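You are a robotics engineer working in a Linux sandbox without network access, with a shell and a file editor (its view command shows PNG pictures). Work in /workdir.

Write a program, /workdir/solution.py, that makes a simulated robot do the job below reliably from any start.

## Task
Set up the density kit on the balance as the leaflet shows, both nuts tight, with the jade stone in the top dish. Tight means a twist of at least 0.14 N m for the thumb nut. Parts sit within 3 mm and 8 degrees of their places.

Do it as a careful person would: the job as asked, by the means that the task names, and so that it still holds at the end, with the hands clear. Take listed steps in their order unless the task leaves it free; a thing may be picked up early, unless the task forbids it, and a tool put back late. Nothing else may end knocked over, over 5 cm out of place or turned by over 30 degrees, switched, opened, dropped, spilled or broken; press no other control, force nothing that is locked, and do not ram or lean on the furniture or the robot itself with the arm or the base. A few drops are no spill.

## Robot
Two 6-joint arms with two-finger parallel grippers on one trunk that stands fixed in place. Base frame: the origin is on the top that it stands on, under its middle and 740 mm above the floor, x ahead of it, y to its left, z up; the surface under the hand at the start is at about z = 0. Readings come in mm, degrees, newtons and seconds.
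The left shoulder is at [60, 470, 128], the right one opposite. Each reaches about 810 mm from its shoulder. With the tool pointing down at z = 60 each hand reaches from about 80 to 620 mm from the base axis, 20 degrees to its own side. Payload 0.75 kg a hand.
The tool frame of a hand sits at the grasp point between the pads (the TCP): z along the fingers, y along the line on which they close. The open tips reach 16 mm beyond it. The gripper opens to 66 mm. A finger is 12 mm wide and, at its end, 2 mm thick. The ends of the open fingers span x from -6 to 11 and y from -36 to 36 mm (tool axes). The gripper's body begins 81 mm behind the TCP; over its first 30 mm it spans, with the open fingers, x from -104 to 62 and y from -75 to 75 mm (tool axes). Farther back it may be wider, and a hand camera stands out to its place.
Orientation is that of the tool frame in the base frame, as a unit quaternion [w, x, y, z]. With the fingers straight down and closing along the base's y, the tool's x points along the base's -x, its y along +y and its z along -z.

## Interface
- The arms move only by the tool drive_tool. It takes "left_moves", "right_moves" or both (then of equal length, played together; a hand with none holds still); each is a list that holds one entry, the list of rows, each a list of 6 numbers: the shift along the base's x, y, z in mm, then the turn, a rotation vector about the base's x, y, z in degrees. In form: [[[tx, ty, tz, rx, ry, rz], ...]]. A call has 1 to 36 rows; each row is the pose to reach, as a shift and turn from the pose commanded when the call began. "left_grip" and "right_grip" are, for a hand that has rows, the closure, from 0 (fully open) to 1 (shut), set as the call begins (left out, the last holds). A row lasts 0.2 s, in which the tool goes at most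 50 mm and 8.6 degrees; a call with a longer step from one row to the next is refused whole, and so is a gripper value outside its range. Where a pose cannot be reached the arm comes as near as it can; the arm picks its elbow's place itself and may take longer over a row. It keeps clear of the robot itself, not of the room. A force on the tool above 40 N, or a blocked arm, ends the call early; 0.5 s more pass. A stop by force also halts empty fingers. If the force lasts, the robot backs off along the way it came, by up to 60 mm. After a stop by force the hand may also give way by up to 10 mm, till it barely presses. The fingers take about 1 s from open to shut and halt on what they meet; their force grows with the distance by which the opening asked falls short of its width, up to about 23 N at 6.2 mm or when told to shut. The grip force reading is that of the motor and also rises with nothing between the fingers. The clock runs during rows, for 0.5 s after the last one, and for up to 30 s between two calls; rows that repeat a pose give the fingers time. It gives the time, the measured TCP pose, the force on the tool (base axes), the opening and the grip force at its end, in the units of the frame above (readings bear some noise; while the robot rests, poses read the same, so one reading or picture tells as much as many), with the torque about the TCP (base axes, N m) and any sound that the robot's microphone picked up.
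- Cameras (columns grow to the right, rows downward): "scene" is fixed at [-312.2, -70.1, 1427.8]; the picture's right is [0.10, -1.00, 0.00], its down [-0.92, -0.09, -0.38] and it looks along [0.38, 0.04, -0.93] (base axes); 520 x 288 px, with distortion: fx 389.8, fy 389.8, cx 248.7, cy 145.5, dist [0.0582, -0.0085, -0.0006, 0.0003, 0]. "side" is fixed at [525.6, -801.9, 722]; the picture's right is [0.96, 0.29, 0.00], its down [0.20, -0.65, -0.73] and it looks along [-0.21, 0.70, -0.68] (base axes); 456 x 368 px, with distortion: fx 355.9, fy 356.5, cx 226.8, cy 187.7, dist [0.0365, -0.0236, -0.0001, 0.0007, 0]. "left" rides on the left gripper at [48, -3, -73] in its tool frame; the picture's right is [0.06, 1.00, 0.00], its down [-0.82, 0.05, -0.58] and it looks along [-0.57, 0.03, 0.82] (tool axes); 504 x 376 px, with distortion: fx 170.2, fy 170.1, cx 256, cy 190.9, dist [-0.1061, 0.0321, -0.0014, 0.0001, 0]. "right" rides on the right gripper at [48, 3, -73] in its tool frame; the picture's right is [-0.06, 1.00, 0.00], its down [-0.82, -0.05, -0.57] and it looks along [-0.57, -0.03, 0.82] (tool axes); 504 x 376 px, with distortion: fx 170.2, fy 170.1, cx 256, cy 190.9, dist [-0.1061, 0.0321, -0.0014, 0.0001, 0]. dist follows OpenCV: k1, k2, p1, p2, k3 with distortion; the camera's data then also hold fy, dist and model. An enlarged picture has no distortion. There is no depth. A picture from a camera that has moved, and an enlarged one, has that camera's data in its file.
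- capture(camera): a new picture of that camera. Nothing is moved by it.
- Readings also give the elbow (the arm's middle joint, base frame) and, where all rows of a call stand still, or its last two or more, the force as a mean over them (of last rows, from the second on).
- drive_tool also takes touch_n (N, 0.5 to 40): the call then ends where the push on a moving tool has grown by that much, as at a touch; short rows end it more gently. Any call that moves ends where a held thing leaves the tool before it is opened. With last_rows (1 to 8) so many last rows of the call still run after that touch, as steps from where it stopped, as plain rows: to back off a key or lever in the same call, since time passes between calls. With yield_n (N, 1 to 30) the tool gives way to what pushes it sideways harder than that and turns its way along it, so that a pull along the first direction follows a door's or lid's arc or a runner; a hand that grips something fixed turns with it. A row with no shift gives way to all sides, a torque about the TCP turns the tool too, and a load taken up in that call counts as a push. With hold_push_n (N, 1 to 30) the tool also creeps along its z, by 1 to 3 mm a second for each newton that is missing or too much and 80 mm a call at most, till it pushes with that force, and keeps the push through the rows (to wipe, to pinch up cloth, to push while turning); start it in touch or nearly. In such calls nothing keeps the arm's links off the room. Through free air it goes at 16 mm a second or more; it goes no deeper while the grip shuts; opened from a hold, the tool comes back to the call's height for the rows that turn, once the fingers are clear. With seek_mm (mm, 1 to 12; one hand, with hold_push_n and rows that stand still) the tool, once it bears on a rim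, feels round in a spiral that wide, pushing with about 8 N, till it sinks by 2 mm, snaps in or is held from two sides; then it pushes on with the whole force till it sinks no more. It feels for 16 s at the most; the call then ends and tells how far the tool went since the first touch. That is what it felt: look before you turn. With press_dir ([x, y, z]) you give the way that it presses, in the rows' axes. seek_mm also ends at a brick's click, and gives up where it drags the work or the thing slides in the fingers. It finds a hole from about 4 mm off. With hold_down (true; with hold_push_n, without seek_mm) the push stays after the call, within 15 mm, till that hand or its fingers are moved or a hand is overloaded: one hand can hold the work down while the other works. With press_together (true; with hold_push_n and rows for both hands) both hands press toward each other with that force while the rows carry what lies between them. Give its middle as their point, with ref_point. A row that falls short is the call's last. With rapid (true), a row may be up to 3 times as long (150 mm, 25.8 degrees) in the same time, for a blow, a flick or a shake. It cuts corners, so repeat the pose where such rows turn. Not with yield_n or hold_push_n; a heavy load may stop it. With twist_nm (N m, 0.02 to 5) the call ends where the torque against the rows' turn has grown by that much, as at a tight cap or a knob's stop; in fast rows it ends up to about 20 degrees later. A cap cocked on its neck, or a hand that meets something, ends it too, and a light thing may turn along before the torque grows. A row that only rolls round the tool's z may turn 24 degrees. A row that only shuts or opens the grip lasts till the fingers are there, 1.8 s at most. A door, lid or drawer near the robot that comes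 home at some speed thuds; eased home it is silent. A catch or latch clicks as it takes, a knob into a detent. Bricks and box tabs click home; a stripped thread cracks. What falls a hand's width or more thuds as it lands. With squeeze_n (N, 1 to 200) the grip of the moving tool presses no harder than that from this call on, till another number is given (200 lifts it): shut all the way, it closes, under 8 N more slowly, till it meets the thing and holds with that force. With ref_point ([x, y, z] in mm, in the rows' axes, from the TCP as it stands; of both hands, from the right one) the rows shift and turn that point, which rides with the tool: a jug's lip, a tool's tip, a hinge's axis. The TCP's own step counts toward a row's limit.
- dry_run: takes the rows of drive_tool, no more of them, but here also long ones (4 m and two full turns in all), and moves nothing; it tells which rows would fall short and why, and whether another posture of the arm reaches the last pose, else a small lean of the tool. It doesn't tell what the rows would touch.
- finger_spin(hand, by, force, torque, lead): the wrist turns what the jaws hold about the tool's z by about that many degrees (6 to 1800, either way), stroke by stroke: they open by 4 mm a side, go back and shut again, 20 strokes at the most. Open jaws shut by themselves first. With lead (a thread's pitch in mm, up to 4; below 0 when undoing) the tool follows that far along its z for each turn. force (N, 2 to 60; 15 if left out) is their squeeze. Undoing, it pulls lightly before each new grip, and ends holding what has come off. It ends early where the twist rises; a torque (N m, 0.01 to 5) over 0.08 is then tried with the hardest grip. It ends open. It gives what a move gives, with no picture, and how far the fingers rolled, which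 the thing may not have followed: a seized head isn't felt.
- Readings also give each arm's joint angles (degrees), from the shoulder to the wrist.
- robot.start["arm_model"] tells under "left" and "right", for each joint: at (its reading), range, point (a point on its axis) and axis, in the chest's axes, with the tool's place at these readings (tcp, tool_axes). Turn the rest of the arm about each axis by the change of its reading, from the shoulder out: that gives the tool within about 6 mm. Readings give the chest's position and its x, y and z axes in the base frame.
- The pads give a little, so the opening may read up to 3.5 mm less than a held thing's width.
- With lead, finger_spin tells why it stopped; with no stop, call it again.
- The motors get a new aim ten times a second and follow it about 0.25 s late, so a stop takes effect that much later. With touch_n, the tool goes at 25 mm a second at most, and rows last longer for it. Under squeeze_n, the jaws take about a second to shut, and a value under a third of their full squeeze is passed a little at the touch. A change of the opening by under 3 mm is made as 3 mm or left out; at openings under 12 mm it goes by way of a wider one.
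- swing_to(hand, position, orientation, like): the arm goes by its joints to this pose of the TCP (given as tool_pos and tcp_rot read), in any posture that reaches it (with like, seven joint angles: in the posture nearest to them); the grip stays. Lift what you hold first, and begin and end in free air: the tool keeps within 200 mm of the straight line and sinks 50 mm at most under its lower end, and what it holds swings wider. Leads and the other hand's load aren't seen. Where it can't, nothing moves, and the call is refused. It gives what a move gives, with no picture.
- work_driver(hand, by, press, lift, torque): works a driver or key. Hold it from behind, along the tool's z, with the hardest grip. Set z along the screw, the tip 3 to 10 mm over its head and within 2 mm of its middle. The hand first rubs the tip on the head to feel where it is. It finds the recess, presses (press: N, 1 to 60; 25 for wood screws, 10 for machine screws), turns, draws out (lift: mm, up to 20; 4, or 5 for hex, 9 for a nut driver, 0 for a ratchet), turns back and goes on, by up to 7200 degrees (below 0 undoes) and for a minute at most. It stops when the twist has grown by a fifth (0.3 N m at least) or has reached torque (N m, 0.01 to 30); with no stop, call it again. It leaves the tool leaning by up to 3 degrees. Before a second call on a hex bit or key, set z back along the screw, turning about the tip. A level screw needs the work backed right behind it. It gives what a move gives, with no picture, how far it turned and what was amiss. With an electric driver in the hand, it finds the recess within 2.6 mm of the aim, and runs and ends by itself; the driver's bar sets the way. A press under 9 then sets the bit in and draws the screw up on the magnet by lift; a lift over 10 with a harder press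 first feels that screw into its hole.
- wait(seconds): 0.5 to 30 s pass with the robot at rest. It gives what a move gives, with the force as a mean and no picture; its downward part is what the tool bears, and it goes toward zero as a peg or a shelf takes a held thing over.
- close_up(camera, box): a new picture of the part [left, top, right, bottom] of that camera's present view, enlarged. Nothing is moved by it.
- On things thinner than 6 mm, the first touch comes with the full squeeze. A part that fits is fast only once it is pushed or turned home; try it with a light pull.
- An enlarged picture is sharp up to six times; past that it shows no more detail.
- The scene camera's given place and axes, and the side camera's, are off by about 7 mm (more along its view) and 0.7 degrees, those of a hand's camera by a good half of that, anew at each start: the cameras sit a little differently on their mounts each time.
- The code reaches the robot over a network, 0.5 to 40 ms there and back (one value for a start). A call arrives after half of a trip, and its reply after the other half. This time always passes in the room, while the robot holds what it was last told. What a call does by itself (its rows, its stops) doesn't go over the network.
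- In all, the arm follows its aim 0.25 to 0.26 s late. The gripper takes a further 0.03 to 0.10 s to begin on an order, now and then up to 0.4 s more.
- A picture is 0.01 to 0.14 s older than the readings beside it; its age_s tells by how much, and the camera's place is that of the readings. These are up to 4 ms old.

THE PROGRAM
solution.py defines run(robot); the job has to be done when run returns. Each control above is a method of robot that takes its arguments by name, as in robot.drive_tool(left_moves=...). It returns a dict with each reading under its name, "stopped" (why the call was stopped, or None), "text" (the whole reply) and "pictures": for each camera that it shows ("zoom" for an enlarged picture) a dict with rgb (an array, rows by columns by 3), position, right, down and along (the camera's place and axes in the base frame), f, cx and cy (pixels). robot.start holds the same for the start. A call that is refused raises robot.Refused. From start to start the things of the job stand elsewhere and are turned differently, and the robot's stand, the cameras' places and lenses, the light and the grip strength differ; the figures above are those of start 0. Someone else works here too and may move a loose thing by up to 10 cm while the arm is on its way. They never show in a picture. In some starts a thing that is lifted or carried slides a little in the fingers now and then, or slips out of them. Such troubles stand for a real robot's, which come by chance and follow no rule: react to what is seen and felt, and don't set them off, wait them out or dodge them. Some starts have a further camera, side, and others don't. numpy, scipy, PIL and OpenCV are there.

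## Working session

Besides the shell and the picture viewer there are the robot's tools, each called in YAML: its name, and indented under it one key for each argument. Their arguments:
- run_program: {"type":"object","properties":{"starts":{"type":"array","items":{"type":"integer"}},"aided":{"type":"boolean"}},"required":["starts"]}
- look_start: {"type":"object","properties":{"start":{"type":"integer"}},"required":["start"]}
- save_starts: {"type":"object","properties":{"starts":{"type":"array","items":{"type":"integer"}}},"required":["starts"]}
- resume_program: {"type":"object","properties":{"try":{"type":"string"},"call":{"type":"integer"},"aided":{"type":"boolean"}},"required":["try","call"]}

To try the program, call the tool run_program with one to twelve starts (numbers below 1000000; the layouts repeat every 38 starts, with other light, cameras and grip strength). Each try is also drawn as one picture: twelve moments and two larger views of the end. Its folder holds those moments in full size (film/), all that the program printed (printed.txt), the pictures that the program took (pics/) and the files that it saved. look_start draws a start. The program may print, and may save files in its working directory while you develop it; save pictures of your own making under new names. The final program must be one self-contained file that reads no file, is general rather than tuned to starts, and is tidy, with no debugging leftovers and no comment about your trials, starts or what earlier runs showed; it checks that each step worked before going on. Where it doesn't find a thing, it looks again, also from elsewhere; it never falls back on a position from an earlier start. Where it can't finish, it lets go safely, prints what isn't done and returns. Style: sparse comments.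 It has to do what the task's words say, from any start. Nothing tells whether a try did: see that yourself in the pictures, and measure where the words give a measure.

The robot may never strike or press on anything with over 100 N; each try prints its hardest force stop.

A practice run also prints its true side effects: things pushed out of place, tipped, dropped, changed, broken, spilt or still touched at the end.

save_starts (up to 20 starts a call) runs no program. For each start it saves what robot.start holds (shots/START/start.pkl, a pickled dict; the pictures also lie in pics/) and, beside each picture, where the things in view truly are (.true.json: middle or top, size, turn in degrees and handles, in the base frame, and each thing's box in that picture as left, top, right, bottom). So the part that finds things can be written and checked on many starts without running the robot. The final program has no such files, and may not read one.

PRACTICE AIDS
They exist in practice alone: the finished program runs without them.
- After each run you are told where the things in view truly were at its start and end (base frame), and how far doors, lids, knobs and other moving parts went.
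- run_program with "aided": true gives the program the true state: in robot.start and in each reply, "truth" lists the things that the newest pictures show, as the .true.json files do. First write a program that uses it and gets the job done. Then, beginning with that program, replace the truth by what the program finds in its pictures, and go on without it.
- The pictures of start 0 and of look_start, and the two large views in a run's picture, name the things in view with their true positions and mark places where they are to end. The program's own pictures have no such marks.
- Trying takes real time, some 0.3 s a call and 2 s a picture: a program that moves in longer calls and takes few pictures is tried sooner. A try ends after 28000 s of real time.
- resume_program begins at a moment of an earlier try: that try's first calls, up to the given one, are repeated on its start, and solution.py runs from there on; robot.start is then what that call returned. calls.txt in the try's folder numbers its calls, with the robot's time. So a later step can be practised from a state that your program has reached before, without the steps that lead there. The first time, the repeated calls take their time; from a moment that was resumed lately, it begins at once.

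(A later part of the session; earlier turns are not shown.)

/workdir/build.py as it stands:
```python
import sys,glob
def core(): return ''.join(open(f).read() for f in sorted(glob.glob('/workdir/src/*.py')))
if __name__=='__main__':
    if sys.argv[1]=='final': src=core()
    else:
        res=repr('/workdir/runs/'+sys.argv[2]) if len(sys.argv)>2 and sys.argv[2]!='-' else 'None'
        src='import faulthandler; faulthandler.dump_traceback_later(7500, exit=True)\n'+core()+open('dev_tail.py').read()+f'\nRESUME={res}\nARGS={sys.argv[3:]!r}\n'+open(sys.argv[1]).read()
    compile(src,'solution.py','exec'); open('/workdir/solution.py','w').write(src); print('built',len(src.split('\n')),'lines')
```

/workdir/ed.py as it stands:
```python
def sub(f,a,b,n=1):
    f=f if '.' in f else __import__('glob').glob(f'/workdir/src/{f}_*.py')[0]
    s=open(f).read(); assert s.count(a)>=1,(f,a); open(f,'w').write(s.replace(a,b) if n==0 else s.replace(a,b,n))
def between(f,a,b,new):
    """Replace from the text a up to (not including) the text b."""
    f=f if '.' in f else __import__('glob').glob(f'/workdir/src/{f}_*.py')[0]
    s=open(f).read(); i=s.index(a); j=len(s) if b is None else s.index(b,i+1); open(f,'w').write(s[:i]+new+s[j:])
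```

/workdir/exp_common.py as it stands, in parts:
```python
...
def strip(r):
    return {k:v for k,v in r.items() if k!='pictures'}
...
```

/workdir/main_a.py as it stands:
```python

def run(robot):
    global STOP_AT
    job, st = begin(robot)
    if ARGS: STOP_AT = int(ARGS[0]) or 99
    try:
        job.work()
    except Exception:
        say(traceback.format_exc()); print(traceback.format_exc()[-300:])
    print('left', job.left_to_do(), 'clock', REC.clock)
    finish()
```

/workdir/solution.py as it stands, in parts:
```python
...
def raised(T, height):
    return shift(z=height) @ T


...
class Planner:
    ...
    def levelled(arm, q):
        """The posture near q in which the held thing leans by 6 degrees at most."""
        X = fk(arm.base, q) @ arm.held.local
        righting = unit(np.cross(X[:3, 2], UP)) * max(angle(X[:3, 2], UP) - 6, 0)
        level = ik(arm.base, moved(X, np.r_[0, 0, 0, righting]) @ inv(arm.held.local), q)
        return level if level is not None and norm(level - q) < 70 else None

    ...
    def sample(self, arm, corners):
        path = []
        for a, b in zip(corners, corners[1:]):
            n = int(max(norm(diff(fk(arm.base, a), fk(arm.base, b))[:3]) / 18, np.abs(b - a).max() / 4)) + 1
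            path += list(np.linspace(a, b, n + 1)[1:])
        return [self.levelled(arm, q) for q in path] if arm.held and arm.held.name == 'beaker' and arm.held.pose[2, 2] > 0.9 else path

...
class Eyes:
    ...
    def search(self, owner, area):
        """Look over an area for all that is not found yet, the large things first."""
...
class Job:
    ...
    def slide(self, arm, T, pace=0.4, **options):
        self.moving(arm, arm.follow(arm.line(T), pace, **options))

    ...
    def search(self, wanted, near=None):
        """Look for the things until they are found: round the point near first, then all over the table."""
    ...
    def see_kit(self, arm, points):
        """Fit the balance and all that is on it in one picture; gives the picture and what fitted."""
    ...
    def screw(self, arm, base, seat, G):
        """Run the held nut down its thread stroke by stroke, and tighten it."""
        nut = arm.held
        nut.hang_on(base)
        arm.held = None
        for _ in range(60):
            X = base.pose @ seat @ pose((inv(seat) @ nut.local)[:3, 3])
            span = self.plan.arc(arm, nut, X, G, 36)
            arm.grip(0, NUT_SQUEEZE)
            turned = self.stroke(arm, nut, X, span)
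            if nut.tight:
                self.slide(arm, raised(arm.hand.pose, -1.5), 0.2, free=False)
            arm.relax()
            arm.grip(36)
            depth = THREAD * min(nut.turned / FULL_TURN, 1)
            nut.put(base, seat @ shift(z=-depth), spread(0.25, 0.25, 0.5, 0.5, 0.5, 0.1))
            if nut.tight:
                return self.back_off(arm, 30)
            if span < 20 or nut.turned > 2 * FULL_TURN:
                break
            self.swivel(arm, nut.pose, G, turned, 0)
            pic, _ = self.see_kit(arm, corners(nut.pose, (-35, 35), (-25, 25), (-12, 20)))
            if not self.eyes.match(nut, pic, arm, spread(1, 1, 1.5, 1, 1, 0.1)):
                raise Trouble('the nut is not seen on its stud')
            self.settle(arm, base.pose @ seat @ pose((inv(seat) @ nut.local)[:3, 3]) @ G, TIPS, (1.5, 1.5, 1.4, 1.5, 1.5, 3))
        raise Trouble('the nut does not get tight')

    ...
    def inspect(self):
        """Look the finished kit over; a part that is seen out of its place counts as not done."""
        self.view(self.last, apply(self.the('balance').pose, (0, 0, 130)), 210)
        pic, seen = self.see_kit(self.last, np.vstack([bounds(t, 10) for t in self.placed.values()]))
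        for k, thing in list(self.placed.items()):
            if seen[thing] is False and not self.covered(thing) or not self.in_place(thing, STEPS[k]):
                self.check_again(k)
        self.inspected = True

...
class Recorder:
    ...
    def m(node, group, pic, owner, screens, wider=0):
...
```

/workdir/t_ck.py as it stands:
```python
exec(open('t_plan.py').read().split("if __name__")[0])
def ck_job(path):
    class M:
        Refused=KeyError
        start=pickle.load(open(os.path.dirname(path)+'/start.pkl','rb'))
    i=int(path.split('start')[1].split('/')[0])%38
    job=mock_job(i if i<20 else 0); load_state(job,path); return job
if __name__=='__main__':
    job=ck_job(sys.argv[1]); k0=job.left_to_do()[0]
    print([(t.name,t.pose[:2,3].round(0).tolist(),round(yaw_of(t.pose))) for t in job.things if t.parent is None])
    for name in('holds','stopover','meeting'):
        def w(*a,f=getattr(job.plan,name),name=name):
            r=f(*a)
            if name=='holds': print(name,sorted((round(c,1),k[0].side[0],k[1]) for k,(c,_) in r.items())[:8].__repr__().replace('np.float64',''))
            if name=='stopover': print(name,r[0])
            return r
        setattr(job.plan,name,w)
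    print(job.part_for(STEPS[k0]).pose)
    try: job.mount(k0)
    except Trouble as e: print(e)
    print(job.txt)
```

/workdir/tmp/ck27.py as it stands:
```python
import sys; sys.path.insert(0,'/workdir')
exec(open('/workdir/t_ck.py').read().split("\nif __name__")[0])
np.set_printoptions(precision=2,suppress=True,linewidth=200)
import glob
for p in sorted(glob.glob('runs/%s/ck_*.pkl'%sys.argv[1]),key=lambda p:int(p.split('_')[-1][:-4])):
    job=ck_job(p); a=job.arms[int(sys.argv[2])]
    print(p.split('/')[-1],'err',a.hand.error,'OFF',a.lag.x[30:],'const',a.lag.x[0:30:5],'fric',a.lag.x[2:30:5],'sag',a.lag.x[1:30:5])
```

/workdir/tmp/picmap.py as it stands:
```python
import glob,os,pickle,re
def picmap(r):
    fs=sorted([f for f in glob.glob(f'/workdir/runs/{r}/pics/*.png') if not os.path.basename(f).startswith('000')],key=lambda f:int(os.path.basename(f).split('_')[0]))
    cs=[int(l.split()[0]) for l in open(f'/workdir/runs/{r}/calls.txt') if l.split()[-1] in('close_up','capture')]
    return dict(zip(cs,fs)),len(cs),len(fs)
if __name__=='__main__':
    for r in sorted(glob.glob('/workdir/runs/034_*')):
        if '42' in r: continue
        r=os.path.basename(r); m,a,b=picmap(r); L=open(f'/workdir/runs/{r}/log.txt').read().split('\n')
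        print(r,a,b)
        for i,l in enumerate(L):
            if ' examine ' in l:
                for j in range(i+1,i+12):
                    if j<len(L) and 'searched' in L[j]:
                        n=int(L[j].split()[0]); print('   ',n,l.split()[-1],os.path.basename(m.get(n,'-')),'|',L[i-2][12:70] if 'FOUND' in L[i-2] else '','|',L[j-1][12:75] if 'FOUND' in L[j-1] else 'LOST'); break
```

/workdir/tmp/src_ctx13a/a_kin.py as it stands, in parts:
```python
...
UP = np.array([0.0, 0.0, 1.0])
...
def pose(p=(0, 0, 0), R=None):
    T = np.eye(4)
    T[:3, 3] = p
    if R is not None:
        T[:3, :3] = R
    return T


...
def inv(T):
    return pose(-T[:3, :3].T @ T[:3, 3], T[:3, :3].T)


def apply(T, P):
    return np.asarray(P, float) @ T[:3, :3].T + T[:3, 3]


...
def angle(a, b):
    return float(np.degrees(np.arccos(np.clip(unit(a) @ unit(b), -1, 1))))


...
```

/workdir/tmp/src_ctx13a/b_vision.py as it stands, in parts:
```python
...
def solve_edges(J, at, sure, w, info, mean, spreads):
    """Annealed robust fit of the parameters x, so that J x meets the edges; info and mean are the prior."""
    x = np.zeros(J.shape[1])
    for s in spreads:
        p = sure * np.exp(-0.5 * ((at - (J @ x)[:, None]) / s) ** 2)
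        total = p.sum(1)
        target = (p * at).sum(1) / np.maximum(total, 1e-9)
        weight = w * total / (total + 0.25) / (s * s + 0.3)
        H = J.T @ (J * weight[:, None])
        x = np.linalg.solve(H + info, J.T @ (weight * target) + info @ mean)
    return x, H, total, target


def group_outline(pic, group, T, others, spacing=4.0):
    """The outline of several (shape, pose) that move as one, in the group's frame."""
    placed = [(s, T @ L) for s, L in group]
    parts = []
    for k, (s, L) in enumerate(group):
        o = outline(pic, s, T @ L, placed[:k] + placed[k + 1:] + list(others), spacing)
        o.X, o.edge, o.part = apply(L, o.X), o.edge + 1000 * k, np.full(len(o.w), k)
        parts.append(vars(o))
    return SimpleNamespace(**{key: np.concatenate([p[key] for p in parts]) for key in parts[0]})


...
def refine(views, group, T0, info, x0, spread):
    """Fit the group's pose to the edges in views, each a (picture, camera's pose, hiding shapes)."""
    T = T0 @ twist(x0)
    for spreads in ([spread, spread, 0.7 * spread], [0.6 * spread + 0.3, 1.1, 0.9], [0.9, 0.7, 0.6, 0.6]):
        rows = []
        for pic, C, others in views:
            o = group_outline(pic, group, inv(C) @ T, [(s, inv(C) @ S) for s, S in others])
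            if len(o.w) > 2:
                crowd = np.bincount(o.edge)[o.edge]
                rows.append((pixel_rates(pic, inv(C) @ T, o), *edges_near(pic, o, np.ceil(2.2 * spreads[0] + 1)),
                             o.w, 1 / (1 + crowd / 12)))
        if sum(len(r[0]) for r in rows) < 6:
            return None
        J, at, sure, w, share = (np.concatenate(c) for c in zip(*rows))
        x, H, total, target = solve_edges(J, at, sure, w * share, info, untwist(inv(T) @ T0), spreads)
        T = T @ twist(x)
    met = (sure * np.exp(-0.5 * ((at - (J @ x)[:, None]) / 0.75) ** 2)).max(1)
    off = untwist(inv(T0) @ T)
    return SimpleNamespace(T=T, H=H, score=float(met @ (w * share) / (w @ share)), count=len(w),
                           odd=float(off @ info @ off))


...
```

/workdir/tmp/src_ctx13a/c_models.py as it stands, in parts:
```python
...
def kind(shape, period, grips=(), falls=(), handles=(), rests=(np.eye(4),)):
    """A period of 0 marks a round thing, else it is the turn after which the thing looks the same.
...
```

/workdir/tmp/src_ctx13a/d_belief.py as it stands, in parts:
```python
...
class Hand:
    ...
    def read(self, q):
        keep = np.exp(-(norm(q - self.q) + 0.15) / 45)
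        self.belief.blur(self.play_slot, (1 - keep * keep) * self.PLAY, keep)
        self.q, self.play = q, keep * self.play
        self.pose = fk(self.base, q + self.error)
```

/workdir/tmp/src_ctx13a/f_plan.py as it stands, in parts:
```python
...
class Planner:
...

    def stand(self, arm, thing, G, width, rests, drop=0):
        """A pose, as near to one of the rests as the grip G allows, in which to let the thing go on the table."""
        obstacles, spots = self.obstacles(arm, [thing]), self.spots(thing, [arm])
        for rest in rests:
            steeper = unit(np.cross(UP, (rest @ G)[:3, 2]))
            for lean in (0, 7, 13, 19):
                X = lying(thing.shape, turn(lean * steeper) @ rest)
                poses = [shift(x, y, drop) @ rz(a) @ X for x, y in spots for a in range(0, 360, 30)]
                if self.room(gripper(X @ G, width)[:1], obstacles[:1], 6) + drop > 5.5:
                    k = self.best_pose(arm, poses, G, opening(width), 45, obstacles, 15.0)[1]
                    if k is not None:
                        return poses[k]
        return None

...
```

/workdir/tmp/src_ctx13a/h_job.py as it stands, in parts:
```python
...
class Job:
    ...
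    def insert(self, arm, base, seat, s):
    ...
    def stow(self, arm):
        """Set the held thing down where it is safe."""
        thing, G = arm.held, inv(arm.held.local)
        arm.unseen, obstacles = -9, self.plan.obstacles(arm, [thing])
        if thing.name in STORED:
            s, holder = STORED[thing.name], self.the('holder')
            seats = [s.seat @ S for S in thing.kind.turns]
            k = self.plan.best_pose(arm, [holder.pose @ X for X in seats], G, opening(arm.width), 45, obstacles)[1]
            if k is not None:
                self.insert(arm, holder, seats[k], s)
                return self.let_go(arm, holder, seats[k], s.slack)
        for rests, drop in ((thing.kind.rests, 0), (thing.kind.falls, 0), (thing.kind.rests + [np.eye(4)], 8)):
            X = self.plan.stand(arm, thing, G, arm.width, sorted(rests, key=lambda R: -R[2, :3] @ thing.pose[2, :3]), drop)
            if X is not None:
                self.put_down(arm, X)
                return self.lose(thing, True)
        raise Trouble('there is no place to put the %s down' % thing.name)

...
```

run_program:
  starts: [25,27]

```text
start 25: the program ran to its end; ended at 244 s after 191 calls; force stops 0; side effects: sg weight is still touched; picture: runs/038_start25/film.png
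truly, at the start (base frame, mm): density balance middle [318.0, -24.0, 32.0], turned 92.0 degrees; dust collar middle [182.0, 65.0, 5.0], turned 103.0 degrees; weighing frame middle [388.0, 232.0, 76.0], turned -84.0 degrees; counterweight middle [472.0, 89.0, 6.0], turned -171.0 degrees; counterweight middle [174.0, -421.0, 6.0], turned -17.0 degrees; beaker bridge middle [64.0, 216.0, 28.0], turned -89.0 degrees; small beaker middle [292.0, 181.0, 35.0], turned -65.0 degrees; thermometer post middle [479.0, -76.0, 5.0], turned -34.0 degrees; thermometer middle [464.0, -283.0, 102.0], turned -92.0 degrees; cross bar middle [279.0, 305.0, 5.0], turned 102.0 degrees; basket hanger middle [461.0, -340.0, 86.0], turned -92.0 degrees; weighing dish middle [115.0, -96.0, 9.0], turned 97.0 degrees; jade stone middle [570.0, 217.0, 7.0], turned 11.0 degrees; thumb nut middle [353.0, -373.0, 7.0], turned 46.0 degrees; thumb nut middle [143.0, -304.0, 7.0], turned -133.0 degrees; leaflet middle [619.0, -50.0, 133.0], turned -90.0 degrees
truly, at the end (base frame, mm): density balance middle [318.0, -24.0, 32.0], turned 92.0 degrees; dust collar middle [297.0, -24.0, 47.0], turned 90.0 degrees; weighing frame middle [297.0, -20.0, 129.0], turned -88.0 degrees; counterweight middle [295.0, 55.0, 66.0], turned 171.0 degrees; counterweight middle [175.0, -421.0, 50.0], turned -28.0 degrees; beaker bridge middle [64.0, 216.0, 28.0], turned -89.0 degrees; small beaker middle [292.0, 181.0, 35.0], turned -65.0 degrees; thermometer post middle [479.0, -76.0, 5.0], turned -34.0 degrees; thermometer middle [464.0, -283.0, 102.0], turned -92.0 degrees; cross bar middle [279.0, 305.0, 5.0], turned 102.0 degrees; basket hanger middle [461.0, -340.0, 86.0], turned -92.0 degrees; weighing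 dish middle [115.0, -96.0, 9.0], turned 97.0 degrees; jade stone middle [570.0, 217.0, 7.0], turned 11.0 degrees; thumb nut middle [353.0, -373.0, 7.0], turned 46.0 degrees; thumb nut middle [143.0, -304.0, 7.0], turned -133.0 degrees; parts holder middle [470.0, -288.0, 64.0], turned -92.0 degrees
Trouble: the weight has turned in the fingers
Trouble: there is no place to put the weight down
Trouble: there is no place to put the weight down
Trouble: there is no place to put the weight down
Trouble: there is no place to put the weight down
Trouble: there is no place to put the weight down
Trouble: there is no place to put the weight down
Trouble: there is no place to put the weight down
Trouble: there is no place to put the weight down
Trouble: there is no place to put the weight down
left [3, 4, 5, 6, 7, 8, 9, 10, 11, 12, 13] clock 241.6

start 27: the program ran to its end; ended at 384 s after 261 calls; force stops 0; side effects: none; picture: runs/038_start27/film.png
truly, at the start (base frame, mm): density balance middle [281.0, -76.0, 32.0], turned -81.0 degrees; dust collar middle [261.0, -232.0, 5.0], turned -27.0 degrees; weighing frame middle [442.0, 169.0, 76.0], turned -109.0 degrees; counterweight middle [45.0, -101.0, 6.0], turned -68.0 degrees; counterweight middle [371.0, -452.0, 6.0], turned -77.0 degrees; beaker bridge middle [200.0, 249.0, 28.0], turned 89.0 degrees; small beaker middle [278.0, 101.0, 35.0], turned -171.0 degrees; thermometer post middle [444.0, 0.0, 5.0], turned -68.0 degrees; thermometer middle [427.0, -279.0, 102.0], turned -90.0 degrees; cross bar middle [359.0, 274.0, 5.0], turned -92.0 degrees; basket hanger middle [427.0, -336.0, 86.0], turned -90.0 degrees; weighing dish middle [523.0, -400.0, 9.0], turned 147.0 degrees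; jade stone middle [191.0, 342.0, 7.0], turned -140.0 degrees; thumb nut middle [462.0, -115.0, 7.0], turned -80.0 degrees; thumb nut middle [231.0, -309.0, 7.0], turned -76.0 degrees; parts holder middle [433.0, -284.0, 64.0], turned -90.0 degrees
truly, at the end (base frame, mm): density balance middle [281.0, -76.0, 32.0], turned -81.0 degrees; dust collar middle [300.0, -74.0, 47.0], turned 101.0 degrees; weighing frame middle [300.0, -73.0, 129.0], turned -80.0 degrees; counterweight middle [287.0, 5.0, 71.0], turned 4.0 degrees; counterweight middle [315.0, -151.0, 71.0], turned -84.0 degrees; beaker bridge middle [301.0, -73.0, 64.0], turned -81.0 degrees; small beaker middle [278.0, 101.0, 35.0], turned -171.0 degrees; thermometer post middle [444.0, 0.0, 5.0], turned -68.0 degrees; thermometer middle [427.0, -279.0, 102.0], turned -90.0 degrees; cross bar middle [359.0, 274.0, 5.0], turned -92.0 degrees; basket hanger middle [427.0, -336.0, 86.0], turned -90.0 degrees; weighing dish middle [523.0, -400.0, 9.0], turned 147.0 degrees; jade stone middle [191.0, 342.0, 7.0], turned -140.0 degrees; thumb nut middle [462.0, -115.0, 7.0], turned -80.0 degrees; thumb nut middle [231.0, -309.0, 7.0], turned -76.0 degrees; parts holder middle [433.0, -284.0, 64.0], turned -90.0 degrees
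Trouble: the collar is not where it was
left [5, 6, 7, 8, 9, 10, 11, 12, 13] clock 384.0
```

```bash
cd /workdir; cat > tmp/e13c.py <<'E'
import sys; sys.path.insert(0,'/workdir')
from ed import *
sub('f','def stand(self, arm, thing, G, width, rests, drop=0):','def stand(self, arm, thing, G, width, rests, drop=0, leans=(0, 7, 13, 19)):')
sub('f','for lean in (0, 7, 13, 19):','for lean in leans:')
sub('h','''        for rests, drop in ((thing.kind.rests, 0), (thing.kind.falls, 0), (thing.kind.rests + [np.eye(4)], 8)):
            X = self.plan.stand(arm, thing, G, arm.width, sorted(rests, key=lambda R: -R[2, :3] @ thing.pose[2, :3]), drop)
''','''        K = thing.kind
        for rests, *leeway in ((K.rests,), (K.falls,), (K.rests + [np.eye(4)], 8), (K.rests, 3, range(30, 151, 10))):
            X = self.plan.stand(arm, thing, G, arm.width, sorted(rests, key=lambda R: -R[2, :3] @ thing.pose[2, :3]), *leeway)
''')
E
python3 tmp/e13c.py; ls runs/038_start25/*.pkl; grep -E "TROUBLE|SWING|STEP" runs/038_start25/log.txt | head -24 | cut -c1-150; python3 build.py main_a.py - 5; cat > tmp/st.py <<'E'
import sys; sys.path.insert(0,'/workdir')
exec(open('/workdir/t_ck.py').read().split("\nif __name__")[0])
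import glob
p=sorted(glob.glob('runs/038_start25/ck_3_*.pkl'),key=lambda p:int(p.split('_')[-1][:-4]))[1]; print(p)
job=ck_job(p); arm=job.arms[1]
job.put_down=lambda arm,X: print('put',X[:3,3].round(1),'lean',angle(X[:3,2],UP),'tool tilt',angle((X@inv(arm.held.local))[:3,2],-UP), 'tip z',apply(X@inv(arm.held.local),[(9,0,16),(-1,0,16)])[:,2])
job.stow(arm)
E
python3 tmp/st.py; python3 tmp/ck27.py 038_start27 0 | cut -c1-110; grep -E "TROUBLE|STEP|settle> False|pick" runs/038_start27/log.txt | cut -c1-150
```

```text
runs/038_start25/calls.pkl
runs/038_start25/ck_0_53.pkl
runs/038_start25/ck_1_114.pkl
runs/038_start25/ck_2_142.pkl
runs/038_start25/ck_3_170.pkl
runs/038_start25/ck_3_185.pkl
runs/038_start25/ck_3_186.pkl
runs/038_start25/ck_3_187.pkl
runs/038_start25/ck_3_188.pkl
runs/038_start25/ck_3_189.pkl
runs/038_start25/ck_3_190.pkl
runs/038_start25/start.pkl
  53   144 === STEP (0, 'collar') clock 91.1
 114   230 === STEP (1, 'frame') clock 134.6
 142   315 === STEP (2, 'weight') clock 180.0
 170   402 === STEP (3, 'weight') clock 222.0
 185   440     SWING weight 0.31 n107
 185   440     SWING weight 0.81 n70
 185   440     SWING weight 0.43 n111
 185   440     SWING weight 0.81 n69
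 185   440     SWING weight 0.48 n68
 185   440     SWING weight 0.82 n69
 185   440     SWING weight 0.48 n67
 185   440 TROUBLE Trouble('the weight has turned in the fingers') see_held<draw_out<pick<fetch<mount<advance
 185   440 === STEP (3, 'weight') clock 241.6
 186   442 TROUBLE Trouble('there is no place to put the weight down') stow<in_hand<mount<advance
 186   442 === STEP (3, 'weight') clock 241.6
 187   443 TROUBLE Trouble('there is no place to put the weight down') stow<in_hand<mount<advance
 187   443 TROUBLE Trouble('there is no place to put the weight down') stow<clear_hands<<lambda>
 187   443 === STEP (3, 'weight') clock 241.6
 188   445 TROUBLE Trouble('there is no place to put the weight down') stow<in_hand<mount<advance
 188   445 === STEP (3, 'weight') clock 241.6
 189   446 TROUBLE Trouble('there is no place to put the weight down') stow<in_hand<mount<advance
 189   446 === STEP (3, 'weight') clock 241.6
 190   447 TROUBLE Trouble('there is no place to put the weight down') stow<in_hand<mount<advance
 190   447 TROUBLE Trouble('there is no place to put the weight down') stow<clear_hands<<lambda>
built 2791 lines
runs/038_start25/ck_3_185.pkl
put [ 177.8 -116.2   12.1] lean 49.999999999999986 tool tilt 37.59321037910563 tip z [21.54 15.44]
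ck_0_65.pkl err [-0.63 -0.33  0.07  0.42 -0.68  0.54] OFF [0. 0. 0. 0. 0. 0.] const [ 0.06 -0.04 -0.05 -0.04 -
ck_0_71.pkl err [-0.63 -0.33  0.07  0.42 -0.68  0.54] OFF [0. 0. 0. 0. 0. 0.] const [ 0.06 -0.04 -0.05 -0.04 -
ck_1_109.pkl err [-0.66 -0.25 -0.03  0.51 -0.8   0.51] OFF [0. 0. 0. 0. 0. 0.] const [ 0.06 -0.04 -0.05 -0.04 
ck_2_136.pkl err [-0.59 -0.4   0.12  0.53 -0.78  0.52] OFF [0. 0. 0. 0. 0. 0.] const [ 0.02 -0.04 -0.08  0.02 
ck_3_196.pkl err [-0.61 -0.31  0.15  0.6  -0.56  0.87] OFF [0. 0. 0. 0. 0. 0.] const [ 0.01 -0.06 -0.04 -0.03 
ck_4_228.pkl err [-0.47 -0.24 -0.1   0.63 -0.6   0.79] OFF [0. 0. 0. 0. 0. 0.] const [ 0.04 -0.04 -0.05 -0.02 
ck_5_260.pkl err [-0.63 -0.18 -0.26  0.75 -0.63  0.66] OFF [0. 0. 0. 0. 0. 0.] const [ 0.04 -0.05 -0.06  0.02 
  65   136 === STEP (0, 'collar') clock 86.4
  65   137 pick right collar tilt 10 q [ 49.   1. 134.   3.  35. -14.]
  69   146 TROUBLE Trouble('the collar is not where it was') still_there<pick<fetch<mount<advance
  71   149 === STEP (0, 'collar') clock 96.3
  79   165 pick right collar tilt 30 q [ 51.  11. 126. -38.  53. 122.]
 109   254 === STEP (1, 'frame') clock 154.2
 110   263 pick left frame tilt 30 q [-37.   9. 105.  14.  38. -26.]
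 136   335 === STEP (2, 'weight') clock 196.0
 166   350 pick left weight tilt 40 q [-78.  49.  61. -42.  73. 101.]
 196   466 === STEP (3, 'weight') clock 252.7
 197   476 pick right weight tilt 40 q [ -18.   19.  118.   35.   71. -143.]
 228   610 === STEP (4, 'bridge') clock 304.2
 229   618 pick left bridge tilt 30 q [-38.  13. 116. -18.  76. 151.]
 260   816 === STEP (5, 'beaker') clock 377.9
```

```bash
cd /workdir; python3 build.py final; python3 - <<'E'
import ast,re
s=open('solution.py').read(); t=ast.parse(s)
defs=[n.name for n in ast.walk(t) if isinstance(n,(ast.FunctionDef,ast.ClassDef))]
defs+=[x.id for n in t.body if isinstance(n,ast.Assign) for tg in n.targets for x in ast.walk(tg) if isinstance(x,ast.Name)]
print('unused',[d for d in set(defs) if len(re.findall(r'\b%s\b'%d,s))<2])
attrs={n.attr for n in ast.walk(t) if isinstance(n,ast.Attribute) and isinstance(n.ctx,ast.Store)}
loads={n.attr for n in ast.walk(t) if isinstance(n,ast.Attribute) and isinstance(n.ctx,ast.Load)}
print('attrs never read',attrs-loads)
for f in [n for n in ast.walk(t) if isinstance(n,ast.FunctionDef)]:
    names={n.id for n in ast.walk(f) if isinstance(n,ast.Name) and isinstance(n.ctx,ast.Load)}
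    st={n.id for n in ast.walk(f) if isinstance(n,ast.Name) and isinstance(n.ctx,ast.Store)}|{a.arg for a in f.args.args}
    u=st-names-{'_','self'}
    if u: print(f.name,u)
print('long',[(i+1,len(l)) for i,l in enumerate(s.split('\n')) if len(l)>130])
print([l.strip() for l in s.split('\n') if re.search(r'\b(open\(|pickle|faulthandler|print\(|import )',l)])
E
grep -n "#" solution.py | grep -v -- "-----" | cut -c1-170; sed -n 1,160p solution.py
```

```text
built 2627 lines
unused []
attrs never read {'part'}
refine {'total', 'target'}
inspect {'pic'}
long [(1584, 134)]
['import re', 'from itertools import product', 'from types import SimpleNamespace', 'import cv2', 'import numpy as np', 'from scipy.spatial import ConvexHull', 'from scipy.spatial.transform import Rotation', "print('Trouble:', trouble)", "print('Not done: ' + ', '.join(left) if left else 'The density kit is set up.')"]
332:        # The square root evens out the grain between light and dark parts.
1826:                    # A post's arm that points at the camera hardly shows, so one that is seen lying flat counts for more.
1862:NUT_SQUEEZE = 24  # the fingers slip before the twist overloads the frame's pin
2181:        # A hard grip that is opened at once flicks light things away.
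2311:                # The reading includes the wrist's friction. The fingers may slip before the higher ones are reached.
import re
from itertools import product
from types import SimpleNamespace

import cv2
import numpy as np
from scipy.spatial import ConvexHull
from scipy.spatial.transform import Rotation

# ---------------------------------------------------------------- poses (4x4, mm and degrees)
UP = np.array([0.0, 0.0, 1.0])


def unit(v):
    v = np.asarray(v, float)
    return v / np.maximum(np.linalg.norm(v, axis=-1, keepdims=True), 1e-12)


def norm(v):
    return float(np.linalg.norm(v))


def wrap(a, period=360.0):
    return (a + period / 2) % period - period / 2


def pose(p=(0, 0, 0), R=None):
    T = np.eye(4)
    T[:3, 3] = p
    if R is not None:
        T[:3, :3] = R
    return T


def shift(x=0.0, y=0.0, z=0.0):
    return pose((x, y, z))


def raised(T, height):
    return shift(z=height) @ T


def turn(v):
    return pose(R=cv2.Rodrigues(np.radians(np.asarray(v, float)))[0])


def _axis_turn(a, i, j):
    c, s = np.cos(np.radians(a)), np.sin(np.radians(a))
    T = np.eye(4)
    T[i, i] = T[j, j] = c
    T[j, i], T[i, j] = s, -s
    return T


def rx(a):
    return _axis_turn(a, 1, 2)


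def ry(a):
    return _axis_turn(a, 2, 0)


def rz(a):
    return _axis_turn(a, 0, 1)


def inv(T):
    return pose(-T[:3, :3].T @ T[:3, 3], T[:3, :3].T)


def apply(T, P):
    return np.asarray(P, float) @ T[:3, :3].T + T[:3, 3]


def rotvec(T):
    return Rotation.from_matrix(T[:3, :3]).as_rotvec(degrees=True)


def diff(A, B):
    """Shift and turn, in the outer frame, that take pose B to pose A."""
    return np.r_[A[:3, 3] - B[:3, 3], rotvec(A[:3, :3] @ B[:3, :3].T)]


def moved(T, d):
    return pose(T[:3, 3] + d[:3], turn(d[3:])[:3, :3] @ T[:3, :3])


def yaw_of(T):
    return float(np.degrees(np.arctan2(T[1, 0] - T[0, 1], T[0, 0] + T[1, 1])))


def angle(a, b):
    return float(np.degrees(np.arccos(np.clip(unit(a) @ unit(b), -1, 1))))


def from_quat(p, q):
    return pose(p, Rotation.from_quat([q[1], q[2], q[3], q[0]]).as_matrix())


# ---------------------------------------------------------------- the arms' geometry
UPPER, FORE, HAND = (59.55, 0, 300.0), 300.0, 199.7
Q_LOW = np.array([-175, -104, 2, -175, -105, -175.0])
Q_HIGH = np.array([175, 70, 178, 175, 126, 175.0])


def chain(base, q):
    """Frames of the six joints and of the TCP."""
    out, T = [], pose(base)
    for step in (rz(q[0]), ry(q[1]), pose(UPPER) @ ry(q[2]), shift(z=FORE) @ rz(q[3]), ry(q[4]), rz(q[5]),
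                 shift(z=HAND)):
        T = T @ step
        out.append(T)
    return out


def fk(base, q):
    return chain(base, q)[-1]


def jacobian(base, q):
    """TCP shift (mm) and turn (degrees) for one degree of each joint."""
    F = chain(base, q)
    axes = np.array([F[j][:3, k] for j, k in enumerate((2, 1, 1, 2, 1, 2))])
    arms = F[6][:3, 3] - np.array([f[:3, 3] for f in F[:6]])
    return np.vstack([np.radians(np.cross(axes, arms)).T, axes.T])


def ik(base, T, near=None):
    """Elbow-up joint angles for a TCP pose, or None out of reach."""
    w = T[:3, 3] - HAND * T[:3, 2] - base
    up, r, d = np.hypot(UPPER[0], UPPER[2]), np.hypot(w[0], w[1]), norm(w)
    if not 60 < d < up + FORE - 0.2:
        return None
    inner = np.degrees(np.arccos((up * up + d * d - FORE * FORE) / (2 * up * d)))
    bend = 180 - np.degrees(np.arccos((up * up + FORE * FORE - d * d) / (2 * up * FORE)))
    crook = np.degrees(np.arctan2(UPPER[0], UPPER[2]))
    q1 = np.degrees(np.arctan2(w[1], w[0]))
    q2 = np.degrees(np.arctan2(r, w[2])) - inner - crook
    q3 = bend + crook
    M = (rz(q1) @ ry(q2 + q3))[:3, :3].T @ T[:3, :3]
    q5 = np.degrees(np.arccos(np.clip(M[2, 2], -1, 1)))
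    q4 = np.degrees(np.arctan2(M[1, 2], M[0, 2]))
    q6 = np.degrees(np.arctan2(M[2, 1], -M[2, 0]))
    q = np.array([q1, q2, q3, q4, q5, q6])
    if near is not None:
        if near[4] < 0:
            q[3:] = q4 + 180, -q5, q6 + 180
        q[[3, 5]] = near[[3, 5]] + wrap(q[[3, 5]] - near[[3, 5]])
    return q


# ---------------------------------------------------------------- solid models
class Shape:
    """Edges to match in pictures, and convex solids that hide things and take up room."""

    def __init__(self, clear=False):
        self.rows, self.cones, self.solids, self.blocks, self.corners, self.count_edges = [], [], [], [], [], 0
        self.clear, self._edges, self._skin = clear, None, None

    def count(self, length):
```

```bash
cd /workdir; cat src/c_models.py
```

```text
# ---------------------------------------------------------------- the kit (origins at the feet)
DECK = 41.5


def turned(*profile, clear=False, **more):
    s = Shape(clear)
    s.lathe(profile, **more)
    return s


def rectangle(x, y, z, a, b=None):
    return [(x + i * a, y + j * (b or a), z) for i, j in ((-1, -1), (1, -1), (1, 1), (-1, 1))]


def balance_shape():
    """The origin lies under the pin and the display faces -y."""
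    s = Shape()
    knee, low = np.array([-74, DECK]), np.array([-112, 19.6])
    s.hull([(x, y, z) for x in (-100, 100) for y, z in ((72, 3.8), (72, DECK), knee, low, (-112, 3.8))])
    for y in (-58, 58):
        s.loop(rectangle(0, y, DECK, 20.5, 4.6))
    s.lathe([(9, DECK), (9, 52), (8, 53), (0, 53)])
    s.hull([p for a, z in ((6, 53), (6, 62.8), (4.8, 64)) for p in rectangle(0, 0, z, a)])
    d = unit(low - knee)
    s.loop([(x, *(knee + t * d)) for x, t in ((-90, 3.7), (90, 3.7), (90, 38.5), (-90, 38.5))], (0, d[1], -d[0]))
    return s


def frame_shape():
    s = Shape()
    for k in (-1, 1):
        s.box((k * 10.9, k * 92), (-8.8, 8.8), (0, 12), keep=lambda a, b: max(abs(a[0]), abs(b[0])) > 20)
        s.lathe([(5, 12), (5, 128.6), (4.6, 129), (2.4, 129), (2.4, 150.3), (1.7, 151), (0, 151)], shift(k * 50))
        s.lathe([(3.5, 12), (3.5, 22), (2.5, 23), (0, 23)], shift(k * 79.7))
        for z, n in ((0, (0, -1)), (12, (0, 1))):
            s.circle(rz(90 - 90 * k), 14, z, (1, 0), n, arc=(39, 141))
    s.rod(14, 0, 12)
    s.loop(rectangle(0, 0, 12, 6.2))
    return s


def bridge_shape():
    s = Shape()
    s.box((-20, 20), (-54.3, 54.3), (34.2, 39), keep=lambda a, b: a[1] != b[1])
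    for k in (-1, 1):
        s.box((-20, 20), (k * 54.3, k * 62), (0, 39), keep=lambda a, b: max(abs(a[1]), abs(b[1])) > 60 or min(a[2], b[2]) < 1)
        s.lathe([(8.8, 39), (8.8, 55), (0, 55)], shift(0, k * 43.1))
        s.loop(rectangle(0, k * 43.1, 55, 4.2))
    s.lathe([(31, 34.2), (31, 45), (28, 45), (27, 44), (27, 39)], skip=(4,))
    return s


def post_shape(shaft=True):
    s = Shape()
    if shaft:
        s.box((-4, 4), (-4, 4), (0, 78), keep=lambda a, b: not (a[1] == b[1] == 4 and a[2] == b[2] == 78))
    s.box((-4, 4), (4 if shaft else 6, 21.1), (70, 78), keep=lambda a, b: a[1] != b[1])
    s.lathe([(5.6, 70), (5.6, 78), (3.3, 78), (3.3, 70)], shift(0, 25), skip=(3,))
    return s


def bar_shape():
    s = Shape()
    s.box((-64, 64), (-16, 16), (0, 10))
    for x, r in ((-50, 2.9), (0, 11.6), (50, 2.9)):
        s.circle(shift(x), r, 10)
    return s


def nut_shape():
    s = turned((7, 0), (7, 4), (11, 4), (11, 12.4), (10.4, 13), (2.85, 13), (2.85, 0), skip=(6,))
    for r, z in ((3.5, 0), (7, 0), (10.4, 4)):
        s.circle(np.eye(4), r, z, (0, -1), w=1.4)
    return s


def hanger_shape():
    s = turned((15, 102), (15, 111.5), (14.5, 112), (4, 112), (4, 118), (3, 119), (0, 119))
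    s.lathe([(11, 95.2), (11, 102)], skip=(1,))
    s.lathe([(9.08, -0.2), (9.08, 6.3), (7.5, 6.3), (7.5, 2)], skip=(3,))
    s.lathe([(1.5, 2), (1.5, 94), (0, 94)], skip=(0, 1))
    return s


def thermometer_shape():
    s = turned((0, 0), (0.85, 0.17), (1.57, 0.65), (2.05, 1.37), (2.22, 2.22), (2.22, 68), (4.93, 68), (4.93, 83),
               (3.95, 84), (0, 84), skip=(5,), smooth=(1, 2, 3, 4))
    s.circle(np.eye(4), 2.22, 10.4, (1, 0), w=0.7)
    return s


def holder_shape():
    s = Shape()
    s.box((-85, 85), (-30, 30), (0, 19.6))
    s.box((-30, 85), (18.5, 30), (19.6, 120.5))
    s.box((-30, 85), (-26, 30), (120.5, 128))
    s.loop(rectangle(-64.2, -10, 19.6, 4.4))
    for x, r in ((52, 11.6), (-5, 3.3)):
        s.circle(shift(x, -6), r, 128, w=0.5)
    return s


def leaflet_shape():
    """The origin lies under the middle of the lower edge and the sheet leans back along +y."""
    s = Shape()
    s.hull([(x, y, z) for x in (-210, 210) for y, z in ((0, 0), (170, 265), (193, 0))], w=0)
    sheet = shift(z=1) @ rx(57.2)
    for x, y, a, b in ((0, 157, 210, 157), (160.2, 44.5, 36.2, 33)):
        s.loop(apply(sheet, rectangle(x, y, 0, a, b)), sheet[:3, 2])
    rules = [((x, 7, 0), (x, 266, 0)) for x in np.linspace(-120.3, 120.3, 4)]
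    for ends in rules + [((-200, y, 0), (200, y, 0)) for y in (93, 180)]:
        s.line(*apply(sheet, ends), sheet[:3, 2], w=0.5)
    return s


def gripper_shapes():
    body = Shape()
    for xs, y, zs in (((-27, 27), 75, (-115, -81)), ((-35, 32), 32, (-215, -115)), ((-106, -30), 24, (-135, -80)),
                      ((27, 66), 17, (-102, -62))):
        body.box(xs, (-y, y), zs, w=0)
    cuts = ((-1.5, 9.5, 2, 16.1), (-7, 12.5, 10, 0), (-22, 24, 40, -48), (-22, 24, 42, -81))
    fingers = {k: Shape() for k in (-1, 1)}
    for k, finger in fingers.items():
        finger.hull([(x, k * y, z) for x0, x1, thick, z in cuts for x in (x0, x1) for y in (0, thick)], w=0)
    return body, fingers


def fingertips_shape(width):
    """The fingers' edges that the hand's camera sees, in the tool's frame."""
    s = Shape(clear=True)
    a, b = np.array([9.015, 0.132, 16.127]), np.array([-0.974, -0.142, 15.322])
    da, db = np.array([0.181, 0.496, -1]), np.array([-0.367, 0.103, -1])
    for k in (-1, 1):
        for ends in ((a + 0.06 * (b - a), b + 0.06 * (a - b)), (a + da / 2, a + 30 * da), (b + db / 2, b + 45 * db)):
            s.line(*((np.array(ends) + (0, width / 2, 0)) * (1, k, 1)), (1, 0, -1), (-1, 0, 1))
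    s.rod(1, -1, 0)
    return s


def room_shapes():
    """The table, the left wall, the wall ahead, the camera mast and the arms' feet."""
    table, mast, feet = Shape(), Shape(), Shape()
    table.box((-300, 900), (-800, 800), (-50, 0), w=0)
    walls = Shape()
    walls.box((-300, 900), (600, 700), (0, 900), w=0)
    walls.box((730, 900), (-800, 600), (0, 900), w=0)
    mast.rod(50, 0, 60)
    mast.rod(32, 60, 800)
    for y in (-470, 470):
        feet.rod(108, 0, 25, shift(60, y))
        feet.rod(72, 25, 170, shift(60, y))
    return table, walls, mast, feet


def grasp(point, floor, azimuth, tilt):
    """The tool's pose with the point between its pads and its tips at the height floor or above.

    The tool points toward the azimuth as it tilts, with its camera on the low side."""
    t = np.radians(abs(tilt))
    depth = np.clip((point[2] - floor - 5.5 * np.sin(t)) / np.cos(t), 2.6, 12)
    height = max(point[2], floor + 5.5 * np.sin(t) + depth * np.cos(t))
    return shift(point[0], point[1], height) @ rz(azimuth) @ ry(180 - tilt) @ shift(-4, 0, depth - 16)


TILTS = (-35, -20, -10, 0, 10, 20, 30, 40, 50)


def round_grips(width, height, floor, best=15, tilts=TILTS):
    return [(grasp((0, 0, height), floor, 0, t), width, ((t - best) / 35) ** 2) for t in tilts]


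def frame_grips():
    return [(grasp((50, 0, 116), 0, a + skew, t), 10, ((t - 10) / 35) ** 2 + abs(skew) / 20)
            for a in (-90, 90) for skew in (-25, 0, 25) for t in TILTS[:-1]]


def bridge_grips():
    return [(grasp((0, -43, 37), 26, a, t), 40, ((t - 15) / 35) ** 2 + (a < 0)) for a in (90, -90) for t in TILTS]


def bar_grips():
    return [(grasp((x, 0, 5), 1.5, 0, t), 32, ((t - 15) / 35) ** 2 + abs(x + 20) / 40)
            for x in (-20, 0) for t in TILTS]


def post_grips():
    """By the head, to stand the post up."""
    return [(grasp((0, 0, 68), 0, a, t), 8, ((t - 20) / 35) ** 2 + 2 * (a < 0)) for a in (90, -90) for t in TILTS]


def lying(shape, R):
    """The pose in which the shape, turned by R, lies on the table with its middle over the origin."""
    P = apply(R, shape.skin()[0])
    return pose(-np.r_[(P.min(0) + P.max(0))[:2] / 2, P[:, 2].min()]) @ R


def kind(shape, period, grips=(), falls=(), handles=(), rests=(np.eye(4),)):
    """A period of 0 marks a round thing, else it is the turn after which the thing looks the same.

    Falls are the turns in which it may lie after a fall. A lying thing is taken by a handle: a point, the axis along
    which the fingers close, a width and a cost. Those that cost 3 or more only serve to get it out of a corner."""
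    return SimpleNamespace(shape=shape, period=period, turns=[rz(a) for a in range(0, 360, period or 15)], grips=list(grips),
                           rests=list(rests), falls=[lying(shape, R) for R in falls], handles=handles)


def round_kind(shape, grips, falls, *handles, **more):
    return kind(shape, 0, grips, [ry(a) for a in falls], [((0, 0, z), 1, *rest) for z, *rest in handles], **more)


POST_RESTS = [shift(0, 39, 4) @ rx(90)] + [shift(12 * k, 39, 4) @ rx(88.8) @ rz(90 * k) for k in (-1, 1)]
POST_HANDLES = [((0, 0, z), axis, 8, cost) for z, cost in ((24, 0), (44, 1), (11, 3), (61, 3)) for axis in (0, 1)]
POST_HANDLES += [((0, 17, 74), axis, 8, 3) for axis in (0, 2)]
FRAME_HANDLES = [((0, 0, 6), 2, 12, 0)] + [((x, 0, 50), 0, 10, 2) for x in (-50, 50)]
BRIDGE_HANDLES = [((0, y * k, z), axis, width, cost) for k in (-1, 1)
                  for y, z, axis, width, cost in ((43, 37, 0, 40, 0), (43, 44.6, 2, 21, 1), (58, 20, 1, 8, 2))]

KINDS = {
    'balance': kind(balance_shape(), 360),
    'holder': kind(holder_shape(), 360),
    'leaflet': kind(leaflet_shape(), 360),
    'collar': round_kind(turned((20, 0), (20, 9), (9.6, 9), (9.6, 0)), round_grips(40, 4.5, 1.5), [90], (4.5, 40, 0)),
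    'frame': kind(frame_shape(), 180, frame_grips(), [rx(94.4)], FRAME_HANDLES),
    'weight': round_kind(turned((12, 0), (12, 11.55), (11.55, 12), (5, 12), (4, 11), (4, 0), skip=(5,), smooth=(1,)),
                         round_grips(24, 6.5, 2), [90], (7, 24, 0)),
    'bridge': kind(bridge_shape(), 180, bridge_grips(), [ry(72.2), rx(90), rx(180)], BRIDGE_HANDLES),
    'beaker': round_kind(turned((26, 0), (26, 70), (24, 70), clear=True), round_grips(52, 55, 0, 15, TILTS + (-5, 5, 15)),
                         [90, 180], (18, 52, 0)),
    'post': kind(post_shape(), 360, post_grips(), [rx(69.2) @ rz(180)], POST_HANDLES, POST_RESTS),
    'thermometer': round_kind(thermometer_shape(), round_grips(10, 77, 70.5, 25), [87.7],
                              (45, 4.4, 0), (25, 4.4, 1), (76, 10, 3), rests=()),
    'bar': kind(bar_shape(), 180, bar_grips(), [rx(90)], [((x, 0, 5), 2, 10, 0) for x in (-30, 30)]),
    'nut': round_kind(nut_shape(), round_grips(22, 8.5, 2.5, 0, (-10, 0, 6, 12, 18, 24, 30, 37)), [90, 180], (8, 22, 0)),
    'hanger': round_kind(hanger_shape(), round_grips(30, 107.5, 103.5, 25, TILTS + (58,)), [86.6],
                         (80, 3, 0), (65, 3, 2), (107, 30, 3), rests=()),
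    'dish': round_kind(turned((9.8, 0), (9.8, 7), (15.8, 8), (17, 9.2), (17, 16.4), (16.4, 17), (15.5, 17), (14, 15.5),
                              (14, 12), skip=(8,)), round_grips(34, 13, 6, 25, TILTS + (58,)), [52, 90, 180], (12, 34, 0)),
    'jade': round_kind(turned((10.5, 0), (10.5, 6), (9.2, 10), (6, 12.9), (0, 14), smooth=(1, 2, 3)),
                       round_grips(21, 6, 3.5, 5), [90, 180], (3.5, 21, 0)),
}
POST_ARM = post_shape(shaft=False)
BODY, FINGERS = gripper_shapes()
ROOM = room_shapes()


def gripper(T, width):
    return [(BODY, T)] + [(FINGERS[k], T @ shift(y=k * width / 2)) for k in (-1, 1)]
```

```bash
cd /workdir; grep -n "\.index\b\|\.scale\b\|solve_edges" solution.py | cut -c1-140; cat > tmp/e13d.py <<'E'
import sys; sys.path.insert(0,'/workdir')
from ed import *
sub('b','o.X, o.edge, o.part = apply(L, o.X), o.edge + 1000 * k, np.full(len(o.w), k)','o.X, o.edge = apply(L, o.X), o.edge + 1000 * k')
sub('b','    return x, H, total, target\n','    return x, H\n')
sub('b','x, H, total, target = solve_edges','x, H = solve_edges')
sub('h','pic, seen = self.see_kit(self.last, np.vstack(','_, seen = self.see_kit(self.last, np.vstack(')
sub('f','''        return [self.levelled(arm, q) for q in path] if arm.held and arm.held.name == 'beaker' and arm.held.pose[2, 2] > 0.9 else path''','''        if arm.held and arm.held.name == 'beaker' and arm.held.pose[2, 2] > 0.9:
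            return [self.levelled(arm, q) for q in path]
        return path''')
E
python3 tmp/e13d.py; grep -n "index=i" -A1 src/b_vision.py
```

```text
468:def solve_edges(J, at, sure, w, info, mean, spreads):
546:        x, H, total, target = solve_edges(J, at, sure, w * share, info, untwist(inv(T) @ T0), spreads)
281:    return SimpleNamespace(index=i, X=E[i, :3], u=u[i], t=t, n=np.c_[-t[:, 1], t[:, 0]], w=weight[i],
282-                           edge=E[i, 14].astype(int), scale=pic.f[0] / P[i, 2])
```

```bash
cd /workdir; cat > tmp/e13e.py <<'E'
import sys; sys.path.insert(0,'/workdir')
from ed import *
sub('b','''    return SimpleNamespace(index=i, X=E[i, :3], u=u[i], t=t, n=np.c_[-t[:, 1], t[:, 0]], w=weight[i],
                           edge=E[i, 14].astype(int), scale=pic.f[0] / P[i, 2])''','''    return SimpleNamespace(X=E[i, :3], u=u[i], t=t, n=np.c_[-t[:, 1], t[:, 0]], w=weight[i], edge=E[i, 14].astype(int))''')
sub('h','''            if nut.tight:
                self.slide(arm, raised(arm.hand.pose, -1.5), 0.2, free=False)''','''            if nut.tight:
                print('The nut is tight: the twist reads %.2f N m.' % arm.twist)
                self.slide(arm, raised(arm.hand.pose, -1.5), 0.2, free=False)''')
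E
python3 tmp/e13e.py; python3 build.py main_a.py - 0; timeout 25 python3 tmp/held3.py | head -4; timeout 200 python3 t_plan.py 3 2>&1 | tail -3 | cut -c1-400; cp -r src tmp/src_ctx13b; python3 build.py final; python3 -c "
import solution; print(solution.run)"; grep -c "faulthandler\|pickle" solution.py; cp solution.py tmp/final_13b.py
```

```text
built 2793 lines
3 26s  col>r10(0.0) fra>l30(0.0) wei>r40(0.5) wei>r40(0.4) bri>l20(0.0) bea>PUT>r0(0.0) pos>HOl>r20(0.0) the>r20(0.0) bar>PUT>r20(0.1) nut>r0(0.4)span295 nut>r18(0.2)span145 han>r30(0.0) dis>r20(0.0) jad>r20(0.0)
built 2629 lines
<function run at 0x7f967fbbbe20>
0
```

```bash
cd /workdir; python3 build.py main_a.py - 0; timeout 14 python3 -u tmp/held3.py 2>&1 | head -5; python3 build.py final; cmp solution.py tmp/final_13b.py && echo same
```

```text
built 2793 lines
('weight', 'turned in the fingers', array([ -1. ,  -0. ,   5.2,   0.1, -52.1,   0.2]), 0.4)
20 70 0 collar True [ 0.1  0.  -0.3  0.1 -0.  -0. ] 0.2
20 70 -40 collar turned in the fingers [-0.  -0.   0.1  0.  -0.1  0. ] 1.0
20 100 0 frame True [ 0.1  0.1  0.9 -0.1 -0.1  0. ] 0.2
20 100 40 frame turned in the fingers [ 0.1  0.  -0.   0.  -0.   0. ] 1.2
built 2629 lines
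same
```

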